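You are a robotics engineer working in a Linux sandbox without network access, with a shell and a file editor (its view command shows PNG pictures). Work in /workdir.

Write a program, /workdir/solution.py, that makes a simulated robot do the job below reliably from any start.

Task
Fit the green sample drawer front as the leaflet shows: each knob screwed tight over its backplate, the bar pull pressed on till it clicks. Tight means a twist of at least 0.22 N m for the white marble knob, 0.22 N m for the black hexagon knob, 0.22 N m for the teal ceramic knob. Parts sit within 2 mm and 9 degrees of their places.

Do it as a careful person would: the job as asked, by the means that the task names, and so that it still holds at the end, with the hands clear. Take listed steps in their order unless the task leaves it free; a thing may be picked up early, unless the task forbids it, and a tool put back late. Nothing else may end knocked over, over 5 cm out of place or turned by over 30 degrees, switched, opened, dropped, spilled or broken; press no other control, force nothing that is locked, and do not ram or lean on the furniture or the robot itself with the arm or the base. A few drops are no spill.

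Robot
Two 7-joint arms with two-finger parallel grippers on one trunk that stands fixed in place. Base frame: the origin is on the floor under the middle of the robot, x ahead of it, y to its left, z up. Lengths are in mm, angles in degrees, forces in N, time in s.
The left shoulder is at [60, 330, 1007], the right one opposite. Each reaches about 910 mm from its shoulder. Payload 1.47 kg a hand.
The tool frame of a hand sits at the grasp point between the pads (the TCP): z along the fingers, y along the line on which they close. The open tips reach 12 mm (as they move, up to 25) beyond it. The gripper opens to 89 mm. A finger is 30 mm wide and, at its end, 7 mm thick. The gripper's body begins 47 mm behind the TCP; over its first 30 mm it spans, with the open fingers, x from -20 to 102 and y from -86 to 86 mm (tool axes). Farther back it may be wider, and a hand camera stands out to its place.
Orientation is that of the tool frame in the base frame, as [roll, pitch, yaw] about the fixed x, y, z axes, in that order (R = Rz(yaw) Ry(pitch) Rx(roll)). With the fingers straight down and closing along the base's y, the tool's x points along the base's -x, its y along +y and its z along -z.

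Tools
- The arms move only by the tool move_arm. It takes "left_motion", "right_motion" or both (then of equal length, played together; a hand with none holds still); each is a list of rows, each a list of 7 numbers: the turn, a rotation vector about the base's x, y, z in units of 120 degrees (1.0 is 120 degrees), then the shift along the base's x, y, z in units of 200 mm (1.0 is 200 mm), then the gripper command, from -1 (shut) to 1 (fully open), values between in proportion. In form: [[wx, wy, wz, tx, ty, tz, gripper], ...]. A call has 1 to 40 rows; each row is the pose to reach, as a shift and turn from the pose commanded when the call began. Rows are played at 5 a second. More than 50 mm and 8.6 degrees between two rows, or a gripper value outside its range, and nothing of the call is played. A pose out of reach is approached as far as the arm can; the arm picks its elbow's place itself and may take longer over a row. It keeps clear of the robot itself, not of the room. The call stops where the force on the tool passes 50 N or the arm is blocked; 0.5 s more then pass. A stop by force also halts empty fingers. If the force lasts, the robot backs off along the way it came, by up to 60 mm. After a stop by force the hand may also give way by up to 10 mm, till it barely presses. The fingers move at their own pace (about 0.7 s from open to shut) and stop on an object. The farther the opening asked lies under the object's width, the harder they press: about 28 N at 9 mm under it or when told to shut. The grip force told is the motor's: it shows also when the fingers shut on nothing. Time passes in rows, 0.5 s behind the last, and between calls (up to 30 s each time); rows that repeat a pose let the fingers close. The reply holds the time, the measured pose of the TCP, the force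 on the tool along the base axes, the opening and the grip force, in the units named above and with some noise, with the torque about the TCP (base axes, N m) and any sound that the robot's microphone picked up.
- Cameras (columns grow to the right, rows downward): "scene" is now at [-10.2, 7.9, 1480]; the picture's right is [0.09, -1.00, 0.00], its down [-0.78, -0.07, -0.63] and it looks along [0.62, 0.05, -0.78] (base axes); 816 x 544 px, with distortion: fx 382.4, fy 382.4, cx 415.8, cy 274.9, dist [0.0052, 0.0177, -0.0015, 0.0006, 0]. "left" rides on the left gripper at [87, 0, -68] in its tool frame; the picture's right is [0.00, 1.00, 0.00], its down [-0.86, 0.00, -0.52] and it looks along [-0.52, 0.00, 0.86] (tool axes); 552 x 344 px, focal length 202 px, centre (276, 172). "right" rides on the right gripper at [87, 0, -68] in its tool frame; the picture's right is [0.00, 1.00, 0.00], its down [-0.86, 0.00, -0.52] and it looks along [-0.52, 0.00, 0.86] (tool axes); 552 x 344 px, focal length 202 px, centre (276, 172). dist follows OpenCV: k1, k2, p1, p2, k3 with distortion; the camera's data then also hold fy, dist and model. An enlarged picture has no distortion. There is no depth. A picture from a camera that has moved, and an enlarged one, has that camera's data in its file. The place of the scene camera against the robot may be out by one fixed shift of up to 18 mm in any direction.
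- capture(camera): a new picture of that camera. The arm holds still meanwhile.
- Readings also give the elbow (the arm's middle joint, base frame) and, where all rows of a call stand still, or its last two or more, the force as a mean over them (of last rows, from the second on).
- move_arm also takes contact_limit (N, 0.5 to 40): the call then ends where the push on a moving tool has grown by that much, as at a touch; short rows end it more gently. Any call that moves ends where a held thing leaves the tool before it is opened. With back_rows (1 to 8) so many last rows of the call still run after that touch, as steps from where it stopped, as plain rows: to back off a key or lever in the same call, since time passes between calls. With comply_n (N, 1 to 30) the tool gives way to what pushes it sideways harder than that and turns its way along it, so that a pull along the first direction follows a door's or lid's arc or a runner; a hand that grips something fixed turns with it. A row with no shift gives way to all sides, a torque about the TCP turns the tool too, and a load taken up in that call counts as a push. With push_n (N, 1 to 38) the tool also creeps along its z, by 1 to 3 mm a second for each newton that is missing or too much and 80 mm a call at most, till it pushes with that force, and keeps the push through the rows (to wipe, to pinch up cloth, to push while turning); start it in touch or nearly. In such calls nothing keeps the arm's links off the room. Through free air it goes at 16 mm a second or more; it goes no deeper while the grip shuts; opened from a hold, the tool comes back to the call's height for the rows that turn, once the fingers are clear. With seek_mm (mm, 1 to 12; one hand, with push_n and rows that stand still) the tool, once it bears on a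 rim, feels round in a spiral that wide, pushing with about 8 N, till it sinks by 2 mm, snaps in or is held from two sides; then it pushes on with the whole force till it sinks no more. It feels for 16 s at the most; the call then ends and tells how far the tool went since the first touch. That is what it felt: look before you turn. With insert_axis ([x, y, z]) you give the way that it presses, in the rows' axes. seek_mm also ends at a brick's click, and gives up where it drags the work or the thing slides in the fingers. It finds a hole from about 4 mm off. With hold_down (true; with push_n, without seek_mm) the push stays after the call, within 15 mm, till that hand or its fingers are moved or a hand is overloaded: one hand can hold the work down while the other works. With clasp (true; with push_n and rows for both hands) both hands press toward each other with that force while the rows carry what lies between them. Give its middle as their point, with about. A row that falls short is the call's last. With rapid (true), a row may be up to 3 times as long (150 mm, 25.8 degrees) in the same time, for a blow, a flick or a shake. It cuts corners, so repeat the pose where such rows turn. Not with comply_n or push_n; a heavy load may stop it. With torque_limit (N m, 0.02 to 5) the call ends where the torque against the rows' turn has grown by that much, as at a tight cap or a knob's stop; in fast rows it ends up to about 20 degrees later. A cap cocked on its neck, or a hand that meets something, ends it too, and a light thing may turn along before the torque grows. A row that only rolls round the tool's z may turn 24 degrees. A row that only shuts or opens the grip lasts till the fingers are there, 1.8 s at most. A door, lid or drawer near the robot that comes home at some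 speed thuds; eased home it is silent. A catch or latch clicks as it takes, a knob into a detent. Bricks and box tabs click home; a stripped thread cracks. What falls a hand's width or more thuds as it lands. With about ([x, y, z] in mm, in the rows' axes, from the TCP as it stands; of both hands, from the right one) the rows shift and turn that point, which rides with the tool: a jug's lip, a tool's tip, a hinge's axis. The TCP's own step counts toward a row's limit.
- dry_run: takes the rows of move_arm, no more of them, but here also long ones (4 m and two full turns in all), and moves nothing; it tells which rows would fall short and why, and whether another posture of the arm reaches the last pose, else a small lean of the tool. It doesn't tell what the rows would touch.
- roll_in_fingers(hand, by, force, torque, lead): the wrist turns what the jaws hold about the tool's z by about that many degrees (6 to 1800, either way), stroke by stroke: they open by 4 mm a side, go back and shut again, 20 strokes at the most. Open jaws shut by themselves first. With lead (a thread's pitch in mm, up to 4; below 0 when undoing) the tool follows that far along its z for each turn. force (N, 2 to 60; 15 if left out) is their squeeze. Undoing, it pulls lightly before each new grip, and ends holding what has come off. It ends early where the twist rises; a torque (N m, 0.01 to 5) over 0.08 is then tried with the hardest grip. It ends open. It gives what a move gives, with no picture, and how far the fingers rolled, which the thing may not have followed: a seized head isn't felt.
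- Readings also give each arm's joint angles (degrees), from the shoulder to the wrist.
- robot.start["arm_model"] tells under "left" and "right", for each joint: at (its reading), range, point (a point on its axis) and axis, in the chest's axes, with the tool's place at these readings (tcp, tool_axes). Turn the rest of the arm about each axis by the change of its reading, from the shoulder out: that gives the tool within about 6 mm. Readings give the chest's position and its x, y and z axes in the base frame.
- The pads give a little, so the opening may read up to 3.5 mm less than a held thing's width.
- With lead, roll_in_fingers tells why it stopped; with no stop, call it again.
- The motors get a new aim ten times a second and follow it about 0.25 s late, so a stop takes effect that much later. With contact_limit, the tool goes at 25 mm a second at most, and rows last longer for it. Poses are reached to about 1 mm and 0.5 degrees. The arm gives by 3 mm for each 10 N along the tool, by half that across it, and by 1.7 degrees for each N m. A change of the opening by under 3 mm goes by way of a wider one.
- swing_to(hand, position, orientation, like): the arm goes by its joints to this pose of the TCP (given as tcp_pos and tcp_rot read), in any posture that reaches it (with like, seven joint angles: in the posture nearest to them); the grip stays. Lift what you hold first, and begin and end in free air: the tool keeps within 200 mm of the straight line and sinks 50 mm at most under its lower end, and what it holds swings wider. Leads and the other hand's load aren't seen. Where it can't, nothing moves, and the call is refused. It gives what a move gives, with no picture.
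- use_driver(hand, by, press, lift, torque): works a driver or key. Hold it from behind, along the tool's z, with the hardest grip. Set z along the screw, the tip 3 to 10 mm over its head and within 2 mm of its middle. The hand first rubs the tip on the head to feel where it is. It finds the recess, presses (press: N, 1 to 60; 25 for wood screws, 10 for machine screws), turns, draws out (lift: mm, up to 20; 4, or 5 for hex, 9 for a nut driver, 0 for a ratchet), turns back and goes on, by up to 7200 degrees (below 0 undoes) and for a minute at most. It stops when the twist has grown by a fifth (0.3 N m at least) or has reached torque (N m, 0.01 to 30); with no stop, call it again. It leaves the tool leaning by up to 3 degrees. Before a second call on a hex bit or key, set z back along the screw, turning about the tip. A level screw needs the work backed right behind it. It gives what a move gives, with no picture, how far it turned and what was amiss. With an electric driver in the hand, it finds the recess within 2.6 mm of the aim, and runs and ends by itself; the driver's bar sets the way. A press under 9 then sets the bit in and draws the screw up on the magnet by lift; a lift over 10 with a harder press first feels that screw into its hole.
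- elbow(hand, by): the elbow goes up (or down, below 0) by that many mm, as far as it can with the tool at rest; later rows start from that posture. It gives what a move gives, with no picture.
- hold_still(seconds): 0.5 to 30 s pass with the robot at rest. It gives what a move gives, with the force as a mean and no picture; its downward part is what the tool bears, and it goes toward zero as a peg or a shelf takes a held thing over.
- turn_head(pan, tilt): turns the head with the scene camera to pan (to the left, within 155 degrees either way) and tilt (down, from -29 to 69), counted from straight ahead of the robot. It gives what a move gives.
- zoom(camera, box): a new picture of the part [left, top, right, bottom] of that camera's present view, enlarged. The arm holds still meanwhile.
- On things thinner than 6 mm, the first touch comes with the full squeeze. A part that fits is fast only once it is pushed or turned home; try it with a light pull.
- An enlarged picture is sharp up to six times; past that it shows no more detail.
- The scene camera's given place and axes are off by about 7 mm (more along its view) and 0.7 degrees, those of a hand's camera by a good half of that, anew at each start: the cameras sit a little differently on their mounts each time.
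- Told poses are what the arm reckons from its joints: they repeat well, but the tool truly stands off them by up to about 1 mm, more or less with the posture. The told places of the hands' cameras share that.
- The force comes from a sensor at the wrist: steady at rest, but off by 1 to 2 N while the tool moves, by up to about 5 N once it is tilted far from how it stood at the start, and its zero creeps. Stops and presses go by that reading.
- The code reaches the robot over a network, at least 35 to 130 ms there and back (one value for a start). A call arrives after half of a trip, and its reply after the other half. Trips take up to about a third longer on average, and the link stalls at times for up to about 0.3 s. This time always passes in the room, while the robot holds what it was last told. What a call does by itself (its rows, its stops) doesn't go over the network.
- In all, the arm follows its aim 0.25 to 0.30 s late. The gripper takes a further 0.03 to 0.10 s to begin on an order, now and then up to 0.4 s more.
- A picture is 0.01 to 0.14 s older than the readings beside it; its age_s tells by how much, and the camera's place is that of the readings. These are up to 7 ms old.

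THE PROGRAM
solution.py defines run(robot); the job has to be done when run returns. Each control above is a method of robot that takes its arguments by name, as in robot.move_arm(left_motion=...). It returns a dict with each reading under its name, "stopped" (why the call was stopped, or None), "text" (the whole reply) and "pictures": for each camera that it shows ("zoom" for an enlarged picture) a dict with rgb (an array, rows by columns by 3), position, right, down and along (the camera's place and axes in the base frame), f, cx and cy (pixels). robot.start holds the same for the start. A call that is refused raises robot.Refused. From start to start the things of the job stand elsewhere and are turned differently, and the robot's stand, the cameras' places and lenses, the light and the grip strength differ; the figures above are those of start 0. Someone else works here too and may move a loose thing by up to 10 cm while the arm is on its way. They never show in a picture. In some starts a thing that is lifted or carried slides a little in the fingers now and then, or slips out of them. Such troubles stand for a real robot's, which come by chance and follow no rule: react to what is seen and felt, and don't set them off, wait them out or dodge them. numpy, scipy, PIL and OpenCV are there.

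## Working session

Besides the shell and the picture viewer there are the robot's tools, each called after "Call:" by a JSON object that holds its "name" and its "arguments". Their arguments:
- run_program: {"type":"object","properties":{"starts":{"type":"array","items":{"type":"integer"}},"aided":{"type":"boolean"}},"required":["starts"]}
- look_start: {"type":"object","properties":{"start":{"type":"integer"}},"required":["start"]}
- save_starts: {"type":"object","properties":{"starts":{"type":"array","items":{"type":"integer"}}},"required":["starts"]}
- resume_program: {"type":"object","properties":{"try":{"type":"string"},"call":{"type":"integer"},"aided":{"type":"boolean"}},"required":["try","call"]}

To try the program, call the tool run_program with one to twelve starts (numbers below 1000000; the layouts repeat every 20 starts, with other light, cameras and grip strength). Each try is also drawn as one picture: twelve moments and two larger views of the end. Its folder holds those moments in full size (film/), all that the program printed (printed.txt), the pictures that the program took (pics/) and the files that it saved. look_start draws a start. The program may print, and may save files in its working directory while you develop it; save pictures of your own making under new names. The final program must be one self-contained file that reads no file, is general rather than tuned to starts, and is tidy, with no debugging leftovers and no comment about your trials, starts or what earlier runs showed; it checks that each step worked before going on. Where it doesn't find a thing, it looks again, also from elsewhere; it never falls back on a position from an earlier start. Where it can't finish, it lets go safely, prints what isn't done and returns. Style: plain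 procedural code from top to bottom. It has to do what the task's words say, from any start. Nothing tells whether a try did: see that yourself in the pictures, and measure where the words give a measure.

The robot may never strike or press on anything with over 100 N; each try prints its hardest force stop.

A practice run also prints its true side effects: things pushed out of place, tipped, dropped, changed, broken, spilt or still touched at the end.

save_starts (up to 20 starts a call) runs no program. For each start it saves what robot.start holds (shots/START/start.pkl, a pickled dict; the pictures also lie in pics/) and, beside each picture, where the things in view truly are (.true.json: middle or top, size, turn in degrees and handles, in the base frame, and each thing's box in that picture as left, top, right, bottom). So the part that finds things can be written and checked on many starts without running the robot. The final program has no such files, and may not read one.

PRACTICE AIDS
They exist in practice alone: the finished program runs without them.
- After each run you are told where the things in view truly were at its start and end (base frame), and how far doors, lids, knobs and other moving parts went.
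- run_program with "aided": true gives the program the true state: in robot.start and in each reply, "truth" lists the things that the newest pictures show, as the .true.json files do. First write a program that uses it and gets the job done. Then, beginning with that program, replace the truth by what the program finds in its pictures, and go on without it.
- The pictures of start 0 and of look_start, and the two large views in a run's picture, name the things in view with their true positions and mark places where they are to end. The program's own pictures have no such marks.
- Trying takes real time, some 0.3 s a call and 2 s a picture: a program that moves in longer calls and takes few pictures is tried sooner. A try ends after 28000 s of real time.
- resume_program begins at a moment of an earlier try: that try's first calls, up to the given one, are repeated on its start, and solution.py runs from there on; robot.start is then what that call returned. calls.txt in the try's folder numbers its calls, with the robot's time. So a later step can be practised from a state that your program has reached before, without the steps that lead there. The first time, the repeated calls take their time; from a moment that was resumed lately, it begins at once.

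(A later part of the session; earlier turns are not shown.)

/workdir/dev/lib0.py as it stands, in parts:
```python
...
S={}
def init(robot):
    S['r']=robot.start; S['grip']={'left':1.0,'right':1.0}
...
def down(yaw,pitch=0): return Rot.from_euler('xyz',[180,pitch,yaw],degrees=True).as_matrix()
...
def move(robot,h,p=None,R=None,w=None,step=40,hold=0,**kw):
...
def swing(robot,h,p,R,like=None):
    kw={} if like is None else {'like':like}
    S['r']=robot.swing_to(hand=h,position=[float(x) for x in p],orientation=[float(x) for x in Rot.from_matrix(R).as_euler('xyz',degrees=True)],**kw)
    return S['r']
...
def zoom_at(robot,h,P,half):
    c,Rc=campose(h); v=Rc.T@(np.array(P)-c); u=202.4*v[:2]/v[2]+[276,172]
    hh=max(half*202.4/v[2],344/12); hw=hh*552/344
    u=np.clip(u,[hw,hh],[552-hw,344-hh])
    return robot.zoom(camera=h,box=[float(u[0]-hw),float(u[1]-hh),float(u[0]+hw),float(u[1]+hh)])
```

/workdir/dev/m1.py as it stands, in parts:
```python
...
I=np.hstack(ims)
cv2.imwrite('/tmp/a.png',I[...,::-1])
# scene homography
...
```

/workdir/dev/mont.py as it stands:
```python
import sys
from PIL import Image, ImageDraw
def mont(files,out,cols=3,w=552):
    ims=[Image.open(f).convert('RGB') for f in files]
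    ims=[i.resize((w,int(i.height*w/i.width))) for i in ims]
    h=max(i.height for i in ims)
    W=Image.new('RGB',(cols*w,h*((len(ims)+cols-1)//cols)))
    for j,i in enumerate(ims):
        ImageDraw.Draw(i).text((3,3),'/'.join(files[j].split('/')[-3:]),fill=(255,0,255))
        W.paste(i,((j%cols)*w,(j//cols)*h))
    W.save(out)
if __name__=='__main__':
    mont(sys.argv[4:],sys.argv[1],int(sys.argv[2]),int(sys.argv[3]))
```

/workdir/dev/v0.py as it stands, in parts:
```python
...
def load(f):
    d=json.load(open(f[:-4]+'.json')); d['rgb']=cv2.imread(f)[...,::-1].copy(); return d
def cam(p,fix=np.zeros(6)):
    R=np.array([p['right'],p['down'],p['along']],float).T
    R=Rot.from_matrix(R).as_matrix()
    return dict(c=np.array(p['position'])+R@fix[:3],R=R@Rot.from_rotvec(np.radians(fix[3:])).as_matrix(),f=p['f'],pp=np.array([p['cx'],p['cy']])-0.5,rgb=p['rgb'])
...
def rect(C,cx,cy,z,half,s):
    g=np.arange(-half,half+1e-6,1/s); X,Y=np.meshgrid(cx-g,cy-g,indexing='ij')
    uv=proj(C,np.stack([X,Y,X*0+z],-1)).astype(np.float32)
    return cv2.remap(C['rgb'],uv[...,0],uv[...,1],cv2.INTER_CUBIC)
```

Call:
{"name": "run_program", "arguments": {"starts": [1], "aided": true}}

```text
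start 1: the program ran to its end; ended at 52 s after 48 calls; force stops 0; side effects: none; picture: runs/005_start1/film.png
truly, at the start (base frame, mm): round brass backplate middle [660.0, 253.0, 757.0], turned -90.0 degrees; stepped nickel backplate middle [654.0, 403.0, 757.0], turned -93.0 degrees; copper octagon backplate middle [661.0, 324.0, 757.0], turned -95.0 degrees; white marble knob middle [632.0, -368.0, 755.0], turned -128.0 degrees; black hexagon knob middle [569.0, -461.0, 756.0], turned 12.0 degrees; teal ceramic knob middle [662.0, -297.0, 756.0], turned -61.0 degrees; brass bar pull middle [496.0, -272.0, 756.0], turned 131.0 degrees
truly, at the end (base frame, mm): round brass backplate middle [660.0, 253.0, 757.0], turned -90.0 degrees; stepped nickel backplate middle [654.0, 403.0, 757.0], turned -93.0 degrees; copper octagon backplate middle [661.0, 324.0, 757.0], turned -95.0 degrees; white marble knob middle [632.0, -368.0, 755.0], turned -128.0 degrees; black hexagon knob middle [569.0, -461.0, 756.0], turned 12.0 degrees; teal ceramic knob middle [662.0, -297.0, 756.0], turned -61.0 degrees; brass bar pull middle [496.0, -272.0, 756.0], turned 131.0 degrees; sample drawer front middle [615.0, 0.0, 761.0], turned -90.0 degrees; leaflet middle [912.0, -99.0, 873.0], turned -89.0 degrees
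 {} -> [ 0.4  0.  -4.9] [-0.07 -0.12  0.  ]
[ 0  0 -5  0  0  0] 1 {'contact_limit': 5} -> [-0.1 -0.1 -5.4] [ 0.07  0.12 -0.  ]
[ 0  0 -5  0  0  0] 1 {'contact_limit': 5} -> [ 0.1  0.3 -4.5] [-0.07 -0.12  0.  ]
[ 0  0 -5  0  0  0] 1 {'contact_limit': 5} -> [-0.5 -0.3 -5.4] [ 0.07  0.12 -0.  ]
[ 0.3  0.3 -5.   0.   0.   0. ] 1 {'contact_limit': 5} -> [ 0.3  0.1 -5.1] [0. 0. 0.]
[ 0.3  0.3 -5.   0.   0.   0. ] 1 {'contact_limit': 5} -> [ 0.3  1.2 -5.1] [ 0.03 -0.1  -0.  ]
[ 0.3  0.3 -5.   0.   0.   0. ] 1 {'contact_limit': 5} -> [ 0.7 -0.2 -4.4] [-0.1  -0.03  0.  ]
[ 0  0 30  0  0  0] 1 {} -> [-0.3  0.4 29.9] [0. 0. 0.]
[ 0  0 30  0  0  0] 1 {} -> [-0.3 -0.6 29.4] [ 0.1   0.03 -0.  ]
[ 0  0 30  0  0  0] 1 {} -> [ 0.2  0.2 31.2] [-0.1  -0.03  0.  ]
 t 37.2 [634.1, 167.4, 890.0] [-180.0, 0.0, 16.5] F [-0.1, 0.0, 0.0] M [0.01, -0.01, -0.01] o 88.8 0.0 stop None | []
 t 38.8 [634.1, 167.4, 890.0] [179.9, 0.0, 16.5] F [0.0, -0.1, 0.1] M [0.02, 0.0, -0.01] o 88.8 0.1 stop None | []
touch t 42.5 [615.2, 60.4, 788.4] [-180.0, 0.0, 0.2] F [0.0, -0.2, 0.5] M [0.03, 0.02, 0.0] o 34.8 0.0 stop stopped in row 6 (left hand): the force on the tool changed by as much as was asked; the commanded pose now lies on the row's line, as far along as the tool got | ["left joints allow a turn about the tool's z of: [230.0, -170.0]", "stopped in row 6 (left hand): the force on the tool changed by as much as was asked; the commanded pose now lies on the row's line, as far along as the tool got"]
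touch t 45.7 [615.3, 59.7, 788.4] [-180.0, 0.0, 0.2] F [0.1, -0.1, 0.3] M [0.03, 0.01, -0.01] o 34.8 0.0 stop stopped in row 9 (left hand): the force on the tool changed by as much as was asked; the commanded pose now lies on the row's line, as far along as the tool got | ["left joints allow a turn about the tool's z of: [230.0, -170.0]", "stopped in row 9 (left hand): the force on the tool changed by as much as was asked; the commanded pose now lies on the row's line, as far along as the tool got"]
touch t 50.7 [489.8, 59.6, 764.2] [-180.0, 0.0, 0.2] F [0.1, -0.2, 0.3] M [0.05, 0.02, 0.01] o 34.8 0.1 stop stopped in row 5 (left hand): the force on the tool changed by as much as was asked; the commanded pose now lies on the row's line, as far along as the tool got | ["left joints allow a turn about the tool's z of: [250.0, -180.0]", "stopped in row 5 (left hand): the force on the tool changed by as much as was asked; the commanded pose now lies on the row's line, as far along as the tool got"]
```

```bash
cd /workdir; cut -c1-130 runs/005_start1/printed.txt | head -24
```

```text
[0 0 0 0 0 0] 1 {} -> [ 0.1 -0.1  0. ] [-0.   0.   0.1]
[0 0 0 0 0 0] 1 {} -> [0. 0. 0.] [0. 0. 0.]
[0 0 0 0 0 0] 1 {} -> [0. 0. 0.] [0. 0. 0.]
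[ 0.1  -0.1   0.    0.    0.    0.05] 1 {} -> [0. 0. 0.] [0. 0. 0.]
[ 0.1  -0.1   0.    0.    0.    0.05] 1 {} -> [0. 0. 0.] [0. 0. 0.]
[ 0.1  -0.1   0.    0.    0.    0.05] 1 {} -> [0. 0. 0.] [0. 0. 0.]
[ 0.2 -0.2  0.   0.   0.   0.1] 1 {} -> [0. 0. 0.] [0. 0. 0.]
[ 0.2 -0.2  0.   0.   0.   0.1] 1 {} -> [ 1.1 -0.9  0.1] [-0.   0.   0.5]
[ 0.3  -0.3   0.    0.    0.    0.15] 1 {} -> [-0.1  0.  -0.1] [0. 0. 0.]
[ 0.3  -0.3   0.    0.    0.    0.15] 1 {} -> [0.1 0.  0. ] [0. 0. 0.]
[ 0.4 -0.4  0.   0.   0.   0.2] 1 {} -> [ 1.  -1.4  0.2] [0.  0.  0.5]
[ 0.5  -0.5   0.    0.    0.    0.25] 1 {} -> [-0.1  0.1 -0.2] [0. 0. 0.]
[ 0.7  -0.7   0.    0.    0.    0.35] 1 {} -> [ 1.3 -0.8  0.2] [0.  0.  0.5]
[ 1.  -1.   0.   0.   0.   0.5] 1 {} -> [ 0.7 -0.9  0. ] [0.1 0.1 0.5]
[ 1.3  -1.3   0.    0.    0.    0.65] 1 {} -> [ 1.1 -0.8 -0.5] [0.  0.  0.5]
[ 2. -2.  0.  0.  0.  1.] 1 {} -> [ 2.6 -2.4  0.3] [-0.09 -0.11  1.  ]
[ 5.  -5.   0.   0.   0.   2.5] 1 {} -> [ 5.1 -5.3  0. ] [ 0.  -0.   2.5]
[ 10. -10.   0.   0.   0.   5.] 1 {} -> [ 9.8 -8.8 -0.1] [0. 0. 5.]
[ 10. -10.   0.   0.   0.   5.] 1 {} -> [  9.2 -10.9  -0.4] [0.07 0.12 5.1 ]
[ 0.1  -0.1   0.    0.    0.    0.05] 3 {} -> [ 0.8 -0.1  0.3] [-0.07 -0.12 -0.1 ]
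[ 0.2 -0.2  0.   0.   0.   0.1] 3 {} -> [-0.1  0.   0. ] [0. 0. 0.]
[ 0.3  -0.3   0.    0.    0.    0.15] 3 {} -> [0. 0. 0.] [-0.   0.   0.5]
[ 0.5  -0.5   0.    0.    0.    0.25] 3 {} -> [ 1.3 -1.1  0.1] [0. 0. 0.]
[ 0  0 -5  0  0  0] 1 {} -> [-0.4  0.  -4.6] [0. 0. 0.]
```

```bash
cd /workdir; python3 - <<'E'
import json,glob,numpy as np
import matplotlib; matplotlib.use('Agg'); import matplotlib.pyplot as plt
T={}
for i in range(20):
    d={}
    for f in glob.glob(f'shots/{i}/pics/*.true.json'):
        for t in json.load(open(f))['things']: d[t['name']]=t
    T[i]=d
    print(i,[ (k,v['centre'],v['yaw']) for k,v in d.items() if k in('leaflet','sample drawer front')], [k for k in d if 'knob' not in k and 'plate' not in k and k not in('leaflet','sample drawer front','brass bar pull')])
E
```

```text
Traceback (most recent call last):
  File "<stdin>", line 2, in <module>
ModuleNotFoundError: No module named 'matplotlib'
```

```bash
cd /workdir; python3 - <<'E'
import json,glob,numpy as np
for i in range(20):
    d={}
    for f in glob.glob(f'shots/{i}/pics/*.true.json'):
        for t in json.load(open(f))['things']: d[t['name']]=t
    print(i,[ (k,v['centre'],v['yaw']) for k,v in d.items() if k in('leaflet','sample drawer front')], [k for k in d if 'knob' not in k and 'plate' not in k and k not in('leaflet','sample drawer front','brass bar pull')])
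E
cat > /tmp/top.py <<'E'
import sys; sys.path.insert(0,'/workdir/dev')
from v0 import *
rows=[]
for i in range(20):
    p=load(f'/workdir/shots/{i}/pics/000_scene.png'); C=cam(p)
    I=rect(C,700,30,740,600,0.33)[60:330].copy()
    for x in (700,800,900): cv2.line(I,(0,int((700+600-x)*.33)-60),(12,int((700+600-x)*.33)-60),(255,0,0))
    cv2.putText(I,str(i),(20,20),0,.6,(255,0,255),2)
    rows.append(I)
cv2.imwrite('/tmp/a.png',np.vstack([np.hstack(rows[k:k+4]) for k in range(0,20,4)])[...,::-1])
E
python3 /tmp/top.py
```

```text
0 [('sample drawer front', [615.0, 100.0, 761.0], -90.0)] []
1 [] []
2 [('sample drawer front', [665.0, 50.0, 761.0], -90.0)] []
3 [] []
4 [('sample drawer front', [615.0, 100.0, 761.0], -90.0)] []
5 [('sample drawer front', [565.0, 50.0, 761.0], -90.0)] []
6 [('sample drawer front', [615.0, 0.0, 761.0], -90.0)] []
7 [('sample drawer front', [615.0, 50.0, 761.0], -90.0)] []
8 [('sample drawer front', [615.0, 100.0, 761.0], -90.0)] []
9 [('sample drawer front', [615.0, 100.0, 761.0], -90.0)] []
10 [] []
11 [('sample drawer front', [665.0, 0.0, 761.0], -90.0)] []
12 [('sample drawer front', [565.0, 150.0, 761.0], -90.0)] []
13 [('sample drawer front', [565.0, 50.0, 761.0], -90.0)] []
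14 [] []
15 [('sample drawer front', [565.0, 50.0, 761.0], -90.0)] []
16 [('sample drawer front', [565.0, -50.0, 761.0], -90.0)] []
17 [('sample drawer front', [665.0, 100.0, 761.0], -90.0)] []
18 [('sample drawer front', [615.0, 50.0, 761.0], -90.0)] []
19 [] []
```

View /tmp/a.png

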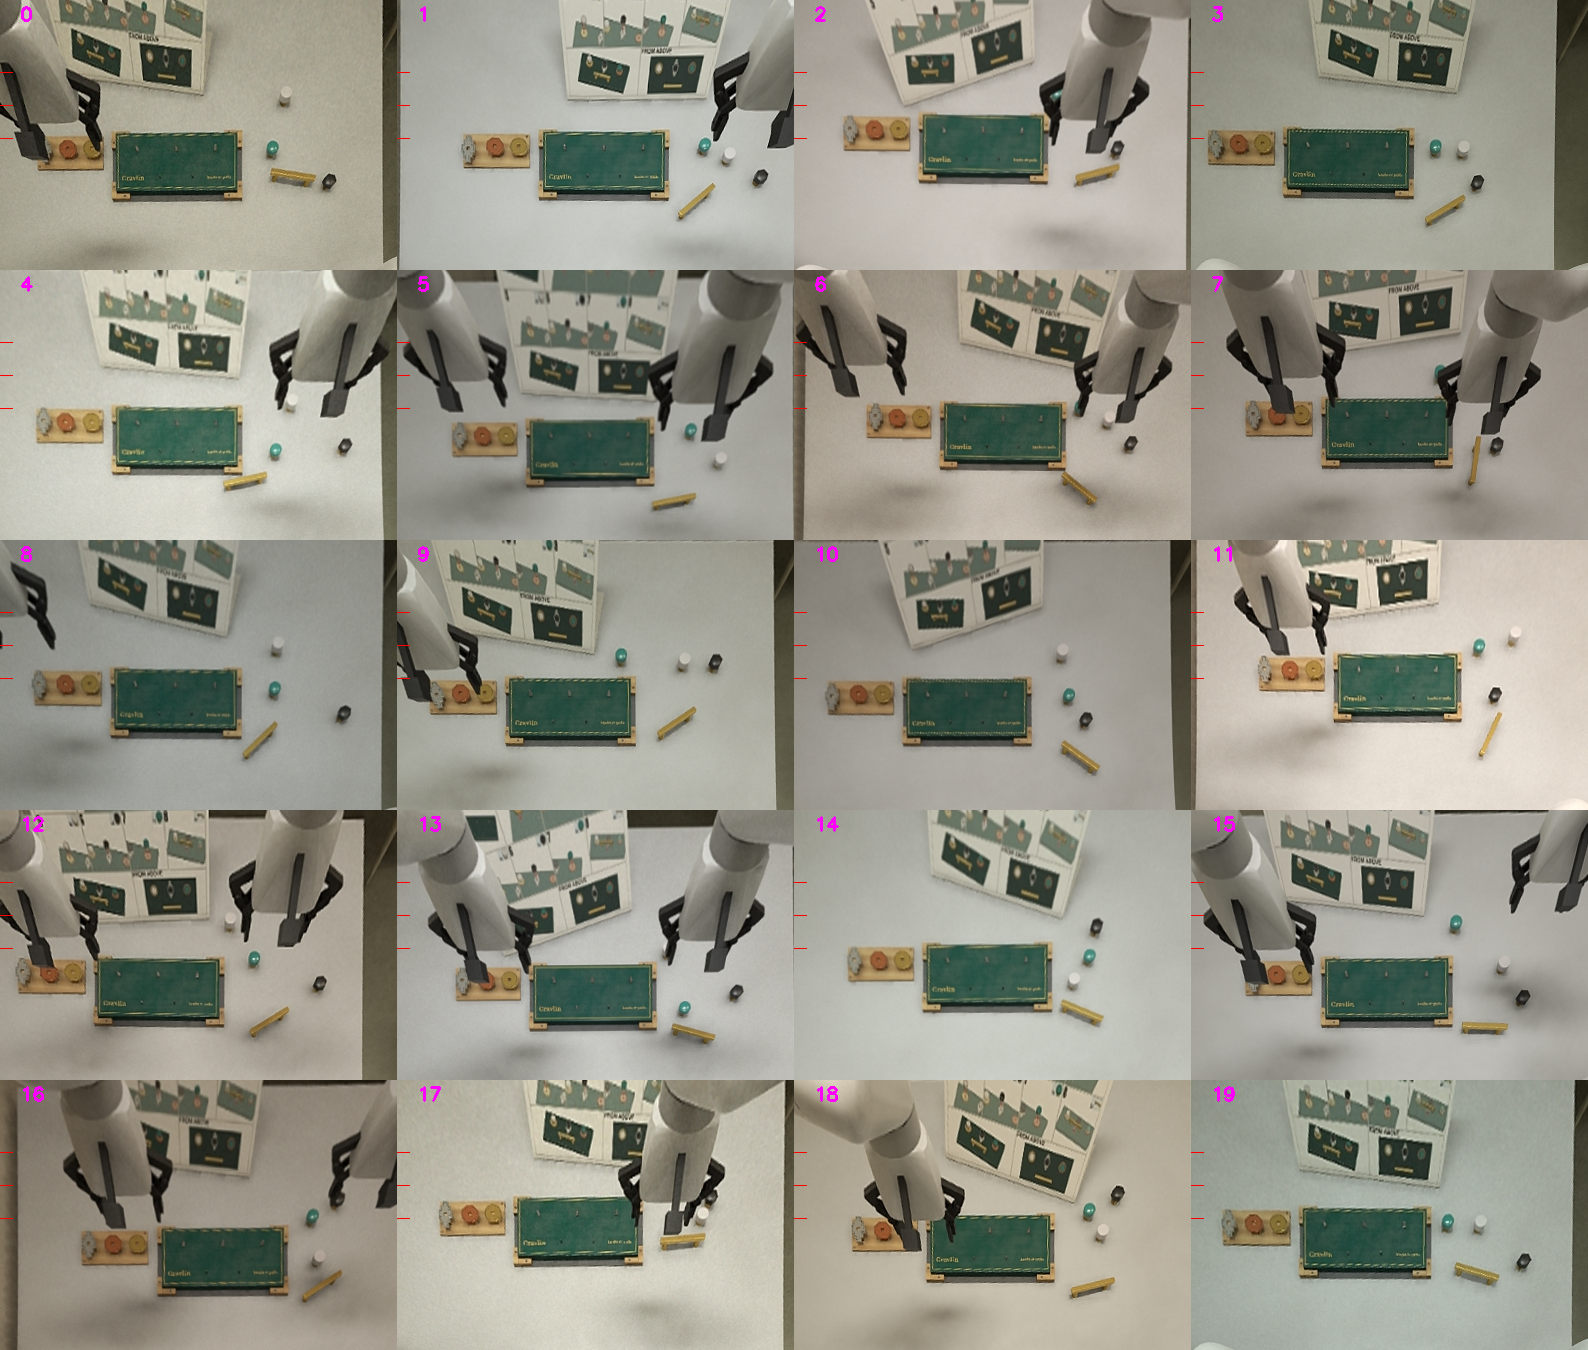

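```bash
cd /workdir; cat >> dev/lib0.py <<'E'
def ext(w): return float(np.interp(w,[0,15,25,35,45,55,70,89],[24.8,25.2,25,24.4,23.5,22.1,18.6,12]))
def truth(robot,name,cams=('scene','left','right')):
    for c in cams:
        r=robot.capture(camera=c)
        for t in r.get('truth',[]):
            if name in t['name']: return t
def short(h,tag=''):
    r=S['r']; print(tag,'t',r['time'],r[h+'_tcp_pos'],r[h+'_tcp_rot'],'F',r[h+'_force'],'M',r[h+'_moment'],'o',r[h+'_opening'],r[h+'_finger_force'],'|',[l for l in r['text'].split('\n') if not l.startswith(('left_','right_','chest','head','time','left joints','right joints'))], {k:v for k,v in r.items() if not k.startswith(('left_','right_','chest','head','time','text','truth','pictures','stopped'))})
E
cat > dev/e4.py <<'E'
def run(robot):
    init(robot)
    swing(robot,'left',[450,400,950],down(0),like=[0,0,0,120,0,60,0])
    swing(robot,'right',[450,-400,950],down(0),like=[0,0,0,120,0,60,0])
    B=np.array([615,0,764.])
    for name,w,yaw,sy,h in (('round',52,-90,115,'left'),('nickel',40,0,0,'left'),('copper',50,-90,-115,'left')):
        t=truth(robot,name); P=t['centre']; y0=yaw+t['yaw']+90
        if name=='copper': sy=-115
        z=755.7+ext(w)
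        move(robot,h,[P[0],P[1],830],down(y0),w=w+14); move(robot,h,[P[0],P[1],z],down(y0),step=15); short(h,'at')
        move(robot,h,w=0,hold=3); short(h,'grip')
        move(robot,h,[P[0],P[1],830],step=20); short(h,'lift')
        T=B+[33,sy,0]
        if name=='copper':
            move(robot,h,[450,50,830],down(-90)); move(robot,h,[450,50,770]); move(robot,h,[450,50,755],step=2,contact_limit=4); short(h,'table'); move(robot,h,w=w+14,hold=2); move(robot,h,[450,50,830]); move(robot,h,[450,400,900])
            h='right'; yaw=90
            t=truth(robot,name); print(t); P=t['centre']; y0=yaw+((t['yaw']+45)%90-45); z=740.7+ext(w)
            move(robot,h,[P[0],P[1],830],down(y0),w=w+14); move(robot,h,[P[0],P[1],z],down(y0),step=15); short(h,'at')
            move(robot,h,w=0,hold=3); short(h,'grip')
            move(robot,h,[P[0],P[1],830],step=20); short(h,'lift')
        move(robot,h,[T[0],T[1],830],down(yaw)); move(robot,h,[T[0],T[1],786+ext(w)],down(yaw)); short(h,'hover')
        robot.capture(camera=h); r=zoom_at(robot,h,[T[0],T[1],785],40); print([t for t in r['truth'] if name in t['name']])
        move(robot,h,[T[0],T[1],760+ext(w)],step=2,contact_limit=6); short(h,'down')
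        move(robot,h,w=w+14,hold=2); move(robot,h,[T[0],T[1],830]); r=zoom_at(robot,h,[T[0],T[1],769],40); print([t for t in r['truth'] if name in t['name']])
    move(robot,'right',[500,-350,900],down(0))
    for name,w,sy in (('white',34,115),('black',32,0),('teal',35,-115)):
        h='right'
        t=truth(robot,name); P=t['centre']; y0=((t['yaw']+30)%60-30) if name=='black' else 0
        z=753+ext(w)
        move(robot,h,[P[0],P[1],840],down(y0),w=w+20); move(robot,h,[P[0],P[1],z],down(y0),step=15); short(h,'at')
        move(robot,h,w=0,hold=3); short(h,'grip')
        move(robot,h,[P[0],P[1],850],step=20); short(h,'lift')
        T=B+[33,sy,0]
        if name=='white':
            move(robot,h,[450,50,850],down(0)); move(robot,h,[450,50,z+5]); move(robot,h,[450,50,z-5],step=2,contact_limit=4); short(h,'table'); move(robot,h,w=w+20,hold=2); move(robot,h,[450,50,850]); move(robot,h,[450,-400,900])
            h='left'
            t=truth(robot,name); print(t); P=t['centre']
            move(robot,h,[P[0],P[1],840],down(0),w=w+20); move(robot,h,[P[0],P[1],z],down(0),step=15); short(h,'at')
            move(robot,h,w=0,hold=3); short(h,'grip')
            move(robot,h,[P[0],P[1],850],step=20); short(h,'lift')
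        move(robot,h,[T[0],T[1],850],down(0)); move(robot,h,[T[0],T[1],z+46],down(0)); short(h,'hover')
        robot.capture(camera=h); r=zoom_at(robot,h,[T[0],T[1],795],30); print([t for t in r['truth'] if name in t['name']])
        move(robot,h,[T[0],T[1],z+26],step=2,contact_limit=6); short(h,'down')
        r=zoom_at(robot,h,[T[0],T[1],785],30); print([t for t in r['truth'] if name in t['name']])
        for k in range(6):
            S['r']=robot.roll_in_fingers(hand=h,by=720,lead=1.0,torque=0.3); short(h,'roll')
            r=zoom_at(robot,h,[T[0],T[1],785],30); print([t for t in r['truth'] if name in t['name']])
            if S['r']['stopped']: break
        move(robot,h,w=w+20,hold=2); move(robot,h,[T[0],T[1],860]); move(robot,h,[450,400 if h=='left' else -400,900],down(0))
    h='right'
    t=truth(robot,'bar'); P=t['centre']; y0=(t['yaw']+90)%180-90; y0=y0+180 if y0<-30 else y0
    z=761+ext(14)
    move(robot,h,[P[0],P[1],840],down(y0),w=40); move(robot,h,[P[0],P[1],z],down(y0),step=15); short(h,'at')
    move(robot,h,w=0,hold=3); short(h,'grip')
    move(robot,h,[P[0],P[1],860],step=20); short(h,'lift')
    T=B+[-48,0,0]
    move(robot,h,[T[0],T[1],860],down(90)); move(robot,h,[T[0],T[1],z+41],down(90)); short(h,'hover')
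    robot.capture(camera=h); r=zoom_at(robot,h,[T[0],T[1],795],60); print([t for t in r['truth'] if 'bar' in t['name']])
    move(robot,h,[T[0],T[1],z+22],step=2,contact_limit=6); short(h,'down')
    r=zoom_at(robot,h,[T[0],T[1],785],60); print([t for t in r['truth'] if 'bar' in t['name']])
    for k in (15,25,35):
        move(robot,h,push_n=k,hold=8); short(h,'push')
    r=zoom_at(robot,h,[T[0],T[1],785],60); print([t for t in r['truth'] if 'bar' in t['name']])
    move(robot,h,w=40,hold=2); move(robot,h,[T[0],T[1],880]); move(robot,h,[450,-400,900],down(0))
    print(robot.capture(camera='scene')['truth'])
E
cat dev/lib0.py dev/e4.py > solution.py
```

```text
(no output)
```

Call:
{"name": "run_program", "arguments": {"starts": [1], "aided": true}}

```text
start 1: the program ran to its end; ended at 533 s after 145 calls; force stops 0; side effects: none; picture: runs/006_start1/film.png
truly, at the start (base frame, mm): round brass backplate middle [660.0, 253.0, 757.0], turned -90.0 degrees; stepped nickel backplate middle [654.0, 403.0, 757.0], turned -93.0 degrees; copper octagon backplate middle [661.0, 324.0, 757.0], turned -95.0 degrees; white marble knob middle [632.0, -368.0, 755.0], turned -128.0 degrees; black hexagon knob middle [569.0, -461.0, 756.0], turned 12.0 degrees; teal ceramic knob middle [662.0, -297.0, 756.0], turned -61.0 degrees; brass bar pull middle [496.0, -272.0, 756.0], turned 131.0 degrees
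truly, at the end (base frame, mm): round brass backplate middle [649.0, 115.0, 766.0], turned -90.0 degrees; stepped nickel backplate middle [649.0, 1.0, 766.0], turned -90.0 degrees; copper octagon backplate middle [649.0, -114.0, 766.0], turned -90.0 degrees; white marble knob middle [452.0, 69.0, 756.0], turned -159.0 degrees; black hexagon knob middle [649.0, 1.0, 785.0], turned -21.0 degrees; teal ceramic knob middle [649.0, -114.0, 785.0], turned -79.0 degrees; brass bar pull middle [568.0, 0.0, 780.0], turned 90.0 degrees
, 0.01] o 14.0 21.8 | [] {"right joints allow a turn about the tool's z of": [300.0, -50.0]}
hover t 514.9 [566.1, -1.0, 825.5] [180.0, 0.4, 90.0] F [0.2, 0.0, -1.1] M [0.0, 0.03, 0.02] o 14.0 21.7 | [] {"right joints allow a turn about the tool's z of": [260.0, -150.0]}
[{'name': 'brass bar pull', 'centre': [566.0, -2.0, 797.0], 'size': [130.0, 16.0, 33.0], 'yaw': 90.0, 'tilt': 0, 'foot_top_z': [780.0, 813.0]}]
down t 517.5 [567.3, 1.1, 810.9] [179.9, 0.1, 90.0] F [-1.0, 1.3, 3.0] M [0.07, 0.05, -0.03] o 14.0 22.0 | [] {"right joints allow a turn about the tool's z of": [260.0, -150.0]}
[{'name': 'brass bar pull', 'centre': [567.0, 0.0, 782.0], 'size': [130.0, 16.0, 33.0], 'yaw': 90.0, 'tilt': 0, 'foot_top_z': [765.0, 798.0]}]
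push t 520.1 [566.9, 1.4, 810.0] [-180.0, 0.2, 90.0] F [-8.2, -2.9, 14.2] M [-0.03, 0.23, -0.02] o 14.0 22.2 | ['heard: snap'] {"right joints allow a turn about the tool's z of": [260.0, -150.0], 'heard': 'snap'}
push t 522.5 [567.7, 3.2, 798.5] [179.7, -0.1, 90.1] F [-8.5, -1.7, 18.8] M [-0.01, 0.2, -0.03] o 13.5 21.8 | [] {"right joints allow a turn about the tool's z of": [260.0, -150.0]}
push t 524.9 [568.0, 4.3, 789.0] [179.7, -0.1, 90.1] F [-16.3, -6.2, 33.8] M [-0.13, 0.41, -0.03] o 13.5 21.7 | [] {"right joints allow a turn about the tool's z of": [260.0, -150.0]}
[{'name': 'brass bar pull', 'centre': [568.0, 1.0, 781.0], 'size': [130.0, 16.0, 33.0], 'yaw': 90.0, 'tilt': 0, 'foot_top_z': [764.0, 797.0]}]
[{'name': 'round brass backplate', 'centre': [649.0, 115.0, 766.0], 'size': [52.0, 52.0, 5.0], 'yaw': -90.0, 'tilt': 0, 'foot_top_z': [764.0, 769.0]}, {'name': 'stepped nickel backplate', 'centre': [649.0, 1.0, 766.0], 'size': [40.0, 76.0, 5.0], 'yaw': -90.0, 'tilt': 0, 'foot_top_z': [764.0, 769.0]}, {'name': 'copper octagon backplate', 'centre': [649.0, -114.0, 766.0], 'size': [50.0, 50.0, 5.0], 'yaw': -90.0, 'tilt': 0, 'foot_top_z': [764.0, 769.0]}, {'name': 'white marble knob', 'centre': [452.0, 69.0, 756.0], 'size': [34.0, 34.0, 31.0], 'yaw': -159.0, 'tilt': 69, 'foot_top_z': [728.0, 784.0]}, {'name': 'black hexagon knob', 'centre': [649.0, 1.0, 785.0], 'size': [37.0, 32.0, 32.0], 'yaw': -21.0, 'tilt': 0, 'foot_top_z': [769.0, 801.0]}, {'name': 'teal ceramic knob', 'centre': [649.0, -114.0, 785.0], 'size': [35.0, 35.0, 33.0], 'yaw': -79.0, 'tilt': 0, 'foot_top_z': [769.0, 802.0]}, {'name': 'brass bar pull', 'centre': [568.0, 0.0, 780.0], 'size': [130.0, 16.0, 33.0], 'yaw': 90.0, 'tilt': 0, 'foot_top_z': [764.0, 797.0]}]
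```

```bash
cd /workdir; python3 - <<'E'
import re
for l in open('runs/006_start1/printed.txt').read().split('\n')[:-8]:
    l=re.sub(r'\{"(left|right) joints allow.*','',l); l=re.sub(r"'size': \[[^]]*\], ",'',l)
    print(l[:330])
E
```

```text
at t 11.6 [660.1, 253.2, 778.7] [-179.9, 0.0, -89.8] F [0.1, -0.1, 0.3] M [0.01, 0.02, 0.01] o 66.0 0.1 | [] 
grip t 13.5 [659.9, 254.0, 778.6] [-179.9, -0.3, -89.8] F [-0.1, 0.0, 0.0] M [0.02, 0.0, 0.01] o 52.0 21.8 | [] 
lift t 14.7 [659.7, 252.2, 829.0] [180.0, -0.4, -89.8] F [-0.2, -0.3, -0.8] M [0.06, -0.03, 0.0] o 52.0 21.9 | [] 
hover t 17.3 [647.7, 115.4, 808.2] [-179.9, 0.1, -90.2] F [-0.2, 0.0, -0.8] M [0.01, -0.01, 0.01] o 52.0 21.6 | [] 
[{'name': 'round brass backplate', 'centre': [648.0, 115.0, 787.0], 'yaw': -90.0, 'tilt': 0, 'foot_top_z': [785.0, 790.0]}]
down t 20.8 [648.5, 115.2, 787.8] [-179.9, 0.1, -90.2] F [-0.1, -0.1, 0.1] M [0.01, -0.02, 0.01] o 52.0 21.4 | ["stopped in row 13 (left hand): the force on the tool changed by as much as was asked; the commanded pose now lies on the row's line, as far along as the tool got"] 
[{'name': 'round brass backplate', 'centre': [648.0, 114.0, 766.0], 'yaw': -90.0, 'tilt': 0, 'foot_top_z': [764.0, 769.0]}]
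at t 27.8 [654.0, 403.8, 779.2] [-179.9, -0.2, -3.2] F [-0.1, 0.2, 0.2] M [-0.03, 0.0, 0.0] o 54.0 0.1 | [] 
grip t 29.4 [653.7, 403.8, 779.0] [-179.9, -0.2, -3.2] F [0.1, -0.1, 0.1] M [0.0, -0.03, -0.01] o 40.0 22.2 | [] 
lift t 30.7 [653.1, 403.5, 829.5] [-179.9, 0.0, -3.2] F [-0.1, 0.0, -1.1] M [0.0, -0.01, 0.0] o 40.0 21.9 | [] 
hover t 35.3 [649.0, -0.3, 811.0] [179.9, 0.1, -0.1] F [-0.1, 0.1, -0.9] M [-0.01, -0.01, 0.01] o 40.0 22.0 | [] 
[{'name': 'stepped nickel backplate', 'centre': [649.0, 0.0, 789.0], 'yaw': -90.0, 'tilt': 1, 'foot_top_z': [786.0, 792.0]}]
down t 39.2 [648.3, -0.1, 788.2] [179.9, 0.1, -0.1] F [-0.2, -0.1, 0.4] M [0.05, -0.02, 0.0] o 40.0 21.5 | ["stopped in row 14 (left hand): the force on the tool changed by as much as was asked; the commanded pose now lies on the row's line, as far along as the tool got"] 
[{'name': 'stepped nickel backplate', 'centre': [648.0, 0.0, 766.0], 'yaw': -90.0, 'tilt': 0, 'foot_top_z': [764.0, 769.0]}]
at t 47.3 [661.1, 324.9, 778.7] [179.9, 0.2, -94.8] F [0.1, -0.1, 0.1] M [0.02, 0.02, 0.01] o 64.5 0.0 | [] 
grip t 49.2 [660.9, 324.9, 778.5] [179.8, 0.2, -94.8] F [0.0, -0.1, -0.1] M [0.01, 0.04, 0.0] o 50.0 22.1 | [] 
lift t 50.4 [661.4, 324.0, 829.7] [179.8, 0.2, -94.8] F [0.0, -0.1, -1.0] M [0.02, 0.0, 0.0] o 50.0 22.0 | [] 
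table t 55.6 [451.5, 50.2, 764.2] [179.9, 0.0, -91.2] F [-0.2, 0.0, 0.4] M [0.03, 0.01, 0.01] o 0.0 15.4 | ["stopped in row 6 (left hand): the force on the tool changed by as much as was asked; the commanded pose now lies on the row's line, as far along as the tool got"] 
{'name': 'copper octagon backplate', 'centre': [480.0, 106.0, 742.0], 'yaw': -94.0, 'tilt': 0, 'foot_top_z': [740.0, 745.0]}
at t 66.1 [479.9, 106.7, 763.6] [179.9, 0.0, 85.9] F [0.1, 0.1, 0.3] M [-0.01, 0.02, 0.02] o 64.0 0.1 | [] 
grip t 68.0 [479.2, 106.2, 764.7] [-180.0, 0.0, 85.8] F [-0.5, -0.4, 2.7] M [-0.02, -0.09, 0.0] o 50.0 22.3 | [] 
lift t 69.4 [480.6, 105.5, 828.8] [-179.8, 0.0, 85.8] F [0.0, -0.1, -1.0] M [0.01, 0.01, 0.0] o 50.0 22.3 | [] 
hover t 73.3 [647.5, -114.5, 808.5] [180.0, 0.0, 90.1] F [0.2, 0.0, -1.3] M [0.01, 0.03, 0.02] o 50.0 21.5 | [] 
[{'name': 'copper octagon backplate', 'centre': [648.0, -115.0, 787.0], 'yaw': -90.0, 'tilt': 0, 'foot_top_z': [784.0, 789.0]}]
down t 76.9 [648.5, -114.7, 788.8] [179.8, -0.1, 90.1] F [-0.3, -0.1, 0.2] M [-0.02, 0.02, 0.02] o 50.0 22.0 | ["stopped in row 13 (right hand): the force on the tool changed by as much as was asked; the commanded pose now lies on the row's line, as far along as the tool got"] 
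[{'name': 'copper octagon backplate', 'centre': [648.0, -115.0, 766.0], 'yaw': -90.0, 'tilt': 0, 'foot_top_z': [764.0, 769.0]}]
at t 86.8 [632.2, -367.5, 778.0] [-179.9, 0.2, -0.2] F [-0.3, -0.3, 0.0] M [0.06, -0.03, 0.02] o 54.5 0.0 | [] 
grip t 88.7 [632.1, -367.3, 778.2] [-179.9, 0.2, -0.2] F [0.0, -0.1, 0.0] M [0.02, 0.01, 0.02] o 34.0 21.7 | [] 
lift t 90.1 [631.6, -367.9, 850.2] [-179.9, 0.2, -0.2] F [0.2, -0.4, -0.2] M [0.06, 0.04, 0.01] o 34.0 21.6 | [] 
table t 96.2 [450.1, 49.9, 780.5] [179.7, -0.4, 0.3] F [0.5, 0.0, 0.0] M [0.04, 0.04, 0.01] o 33.5 21.4 | ["stopped in row 3 (right hand): the force on the tool changed by as much as was asked; the commanded pose now lies on the row's line, as far along as the tool got"] 
{'name': 'white marble knob', 'centre': [451.0, 49.0, 755.0], 'yaw': -131.0, 'tilt': 0, 'foot_top_z': [740.0, 771.0]}
at t 107.7 [450.3, 48.9, 776.9] [179.7, 0.0, 0.0] F [0.1, -0.2, 0.0] M [0.03, 0.03, 0.01] o 53.5 0.1 | [] 
grip t 109.3 [450.2, 49.0, 777.0] [179.7, 0.0, 0.0] F [0.0, 0.1, 0.1] M [0.03, 0.02, 0.0] o 33.5 21.5 | [] 
lift t 110.8 [451.2, 49.2, 851.1] [179.7, -0.1, 0.0] F [-0.1, -0.2, 0.0] M [0.04, 0.0, 0.0] o 0.0 18.0 | [] 
hover t 113.4 [647.4, 115.5, 823.0] [-179.8, 0.2, 0.0] F [0.2, -0.2, 0.2] M [0.0, 0.02, 0.0] o 0.0 18.2 | [] 
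[{'name': 'white marble knob', 'centre': [452.0, 69.0, 756.0], 'yaw': -159.0, 'tilt': 69, 'foot_top_z': [728.0, 784.0]}]
down t 116.4 [647.9, 114.7, 803.6] [-179.8, 0.1, 0.0] F [0.3, 0.0, 0.9] M [-0.01, 0.0, 0.0] o 0.0 17.8 | [] 
[{'name': 'white marble knob', 'centre': [452.0, 69.0, 756.0], 'yaw': -159.0, 'tilt': 69, 'foot_top_z': [728.0, 784.0]}]
roll t 118.6 [647.6, 114.7, 803.6] [-179.8, 0.1, 0.0] F [0.2, 0.1, 0.5] M [-0.01, 0.01, 0.0] o 0.0 17.7 | ['fingers rolled: 0.0', 'strokes: 0', 'stopped: the jaws are shut, and hold nothing'] {'fingers rolled': 0.0, 'strokes': 0}
[{'name': 'white marble knob', 'centre': [452.0, 69.0, 756.0], 'yaw': -159.0, 'tilt': 69, 'foot_top_z': [728.0, 784.0]}]
at t 127.8 [568.8, -460.6, 778.1] [179.9, 0.0, 12.0] F [-0.4, -0.1, -0.1] M [0.0, -0.05, 0.01] o 52.0 0.1 | [] 
grip t 129.6 [568.7, -460.6, 778.1] [179.9, -0.1, 12.0] F [0.0, 0.1, 0.0] M [0.0, 0.01, 0.01] o 32.0 22.2 | [] 
lift t 131.0 [569.8, -461.5, 850.3] [179.9, 0.0, 12.0] F [-0.2, -0.3, -1.1] M [0.02, -0.01, 0.01] o 32.0 21.9 | [] 
hover t 135.7 [647.1, 0.8, 824.1] [179.9, 0.3, 0.1] F [0.1, 0.0, -0.9] M [0.0, 0.03, 0.01] o 32.0 21.7 | [] 
[{'name': 'black hexagon knob', 'centre': [648.0, 0.0, 802.0], 'yaw': 0.0, 'tilt': 0, 'foot_top_z': [786.0, 818.0]}]
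down t 138.1 [647.9, 0.2, 812.9] [179.9, 0.3, 0.1] F [-0.5, -0.3, 0.1] M [0.02, -0.01, 0.03] o 32.0 21.5 | ["stopped in row 8 (right hand): the force on the tool changed by as much as was asked; the commanded pose now lies on the row's line, as far along as the tool got"] 
[{'name': 'black hexagon knob', 'centre': [648.0, 0.0, 791.0], 'yaw': 0.0, 'tilt': 0, 'foot_top_z': [775.0, 807.0]}]
roll t 190.6 [648.1, 0.1, 809.8] [179.9, 1.2, -0.2] F [0.1, -0.1, 0.2] M [0.01, 0.03, 0.01] o 48.0 0.0 | ['fingers rolled: 720.0', 'strokes: 6'] {'fingers rolled': 720.0, 'strokes': 6}
[{'name': 'black hexagon knob', 'centre': [649.0, 0.0, 789.0], 'yaw': 0.0, 'tilt': 0, 'foot_top_z': [773.0, 805.0]}]
roll t 243.5 [648.5, 0.6, 807.2] [179.4, 1.5, -0.6] F [0.0, 0.1, 0.0] M [-0.02, 0.03, 0.0] o 48.0 0.1 | ['fingers rolled: 720.0', 'strokes: 6'] {'fingers rolled': 720.0, 'strokes': 6}
[{'name': 'black hexagon knob', 'centre': [648.0, 0.0, 787.0], 'yaw': 0.0, 'tilt': 0, 'foot_top_z': [771.0, 803.0]}]
roll t 295.3 [648.1, 0.7, 804.9] [179.1, 2.3, -1.0] F [0.3, 0.2, 0.0] M [-0.03, 0.05, 0.0] o 48.0 0.0 | ['fingers rolled: 720.0', 'strokes: 6'] {'fingers rolled': 720.0, 'strokes': 6}
[{'name': 'black hexagon knob', 'centre': [648.0, 0.0, 785.0], 'yaw': -1.0, 'tilt': 0, 'foot_top_z': [769.0, 801.0]}]
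roll t 308.0 [648.3, 0.6, 804.8] [179.3, 2.1, -20.4] F [0.3, 0.0, 0.0] M [0.0, 0.06, 0.01] o 48.0 0.1 | ['fingers rolled: 10.0', 'strokes: 2', 'stopped: the twist at the wrist rose to the torque asked for'] {'fingers rolled': 10.0, 'strokes': 2}
[{'name': 'black hexagon knob', 'centre': [648.0, 0.0, 785.0], 'yaw': -21.0, 'tilt': 0, 'foot_top_z': [769.0, 801.0]}]
at t 319.0 [662.6, -296.9, 778.0] [179.7, -0.2, 0.0] F [0.5, 0.3, 0.3] M [-0.05, 0.08, 0.0] o 55.2 0.0 | [] 
grip t 320.8 [662.4, -296.8, 777.9] [179.7, -0.2, 0.5] F [0.2, 0.2, 0.4] M [-0.03, 0.04, 0.01] o 34.5 21.8 | [] 
lift t 323.1 [661.7, -297.2, 848.9] [179.7, -0.2, 0.5] F [0.3, 0.1, -0.2] M [-0.02, 0.06, 0.01] o 34.5 22.0 | [] 
hover t 325.5 [648.4, -113.6, 825.2] [-179.7, -0.1, -0.2] F [0.5, 0.1, -0.2] M [-0.01, 0.08, -0.01] o 34.5 21.9 | [] 
[{'name': 'teal ceramic knob', 'centre': [648.0, -114.0, 801.0], 'yaw': -62.0, 'tilt': 1, 'foot_top_z': [785.0, 818.0]}]
down t 328.1 [647.6, -114.5, 812.7] [-179.8, 0.1, -0.2] F [0.2, 0.3, 0.6] M [-0.08, 0.07, 0.02] o 34.5 22.2 | ["stopped in row 9 (right hand): the force on the tool changed by as much as was asked; the commanded pose now lies on the row's line, as far along as the tool got"] 
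[{'name': 'teal ceramic knob', 'centre': [648.0, -115.0, 791.0], 'yaw': -62.0, 'tilt': 0, 'foot_top_z': [775.0, 808.0]}]
roll t 379.6 [648.1, -114.6, 812.0] [-179.3, -0.3, -0.8] F [0.3, 0.0, 0.2] M [-0.01, 0.06, 0.01] o 51.5 0.0 | ['fingers rolled: 720.0', 'strokes: 6'] {'fingers rolled': 720.0, 'strokes': 6}
[{'name': 'teal ceramic knob', 'centre': [648.0, -115.0, 789.0], 'yaw': -63.0, 'tilt': 0, 'foot_top_z': [773.0, 806.0]}]
roll t 432.2 [647.2, -114.6, 809.9] [-179.1, -0.2, -0.8] F [0.4, 0.1, 0.4] M [-0.02, 0.08, 0.01] o 51.5 0.0 | ['fingers rolled: 720.0', 'strokes: 6'] {'fingers rolled': 720.0, 'strokes': 6}
[{'name': 'teal ceramic knob', 'centre': [648.0, -115.0, 787.0], 'yaw': -62.0, 'tilt': 0, 'foot_top_z': [771.0, 804.0]}]
roll t 484.5 [647.1, -114.8, 807.5] [-178.9, -0.2, -0.8] F [0.4, 0.2, 0.4] M [-0.03, 0.07, 0.01] o 51.5 0.1 | ['fingers rolled: 720.0', 'strokes: 6'] {'fingers rolled': 720.0, 'strokes': 6}
[{'name': 'teal ceramic knob', 'centre': [648.0, -115.0, 785.0], 'yaw': -62.0, 'tilt': 0, 'foot_top_z': [769.0, 802.0]}]
roll t 497.1 [647.1, -114.6, 807.2] [-179.2, 0.2, -17.7] F [0.2, 0.0, 0.4] M [-0.01, 0.03, 0.01] o 51.2 0.0 | ['fingers rolled: 10.0', 'strokes: 2', 'stopped: the twist at the wrist rose to the torque asked for'] {'fingers rolled': 10.0, 'strokes': 2}
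[{'name': 'teal ceramic knob', 'centre': [648.0, -115.0, 785.0], 'yaw': -79.0, 'tilt': 0, 'foot_top_z': [769.0, 802.0]}]
at t 507.6 [495.4, -271.4, 786.1] [179.7, 0.0, 130.8] F [0.4, 0.2, 0.5] M [-0.02, 0.07, 0.01] o 40.5 0.0 | [] 
grip t 509.4 [496.1, -271.5, 785.9] [179.7, 0.0, 130.8] F [0.1, 0.1, 0.3] M [-0.02, 0.02, 0.01] o 14.0 21.3 | [] 
lift t 510.9 [495.4, -272.3, 860.4] [179.7, 0.0, 130.8] F [0.5, -0.1, -1.0] M [0.01, 0.08, 0.01] o 14.0 21.8 | [] 
hover t 514.9 [566.1, -1.0, 825.5] [180.0, 0.4, 90.0] F [0.2, 0.0, -1.1] M [0.0, 0.03, 0.02] o 14.0 21.7 | [] 
[{'name': 'brass bar pull', 'centre': [566.0, -2.0, 797.0], 'yaw': 90.0, 'tilt': 0, 'foot_top_z': [780.0, 813.0]}]
```

```bash
cd /workdir/runs/006_start1/pics; ls *.png | tr '\n' ' '; python3 - <<'E'
import glob,sys
sys.path.insert(0,'/workdir/dev')
from mont import mont
z=sorted(glob.glob('*_zoom.png')); h=sorted(glob.glob('*_left.png')+glob.glob('*_right.png'))[2:]
print(len(z),len(h))
mont([h[0],z[0],z[1],z[2],z[9],z[10],z[15],z[21],z[23]],'/tmp/a.png',3,480)
E
```

```text
000_left.png 000_right.png 000_scene.png 004_scene.png 012_left.png 013_zoom.png 018_zoom.png 019_scene.png 028_left.png 029_zoom.png 034_zoom.png 035_scene.png 049_scene.png 058_right.png 059_zoom.png 064_zoom.png 066_scene.png 080_scene.png 088_left.png 089_zoom.png 092_zoom.png 094_zoom.png 099_scene.png 100_left.png 101_right.png 109_right.png 110_zoom.png 113_zoom.png 116_zoom.png 119_zoom.png 122_zoom.png 124_zoom.png 129_scene.png 136_right.png 137_zoom.png 139_zoom.png 142_zoom.png 145_zoom.png 148_zoom.png 150_zoom.png 154_scene.png 161_right.png 162_zoom.png 164_zoom.png 168_zoom.png 173_scene.png 24 9
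```

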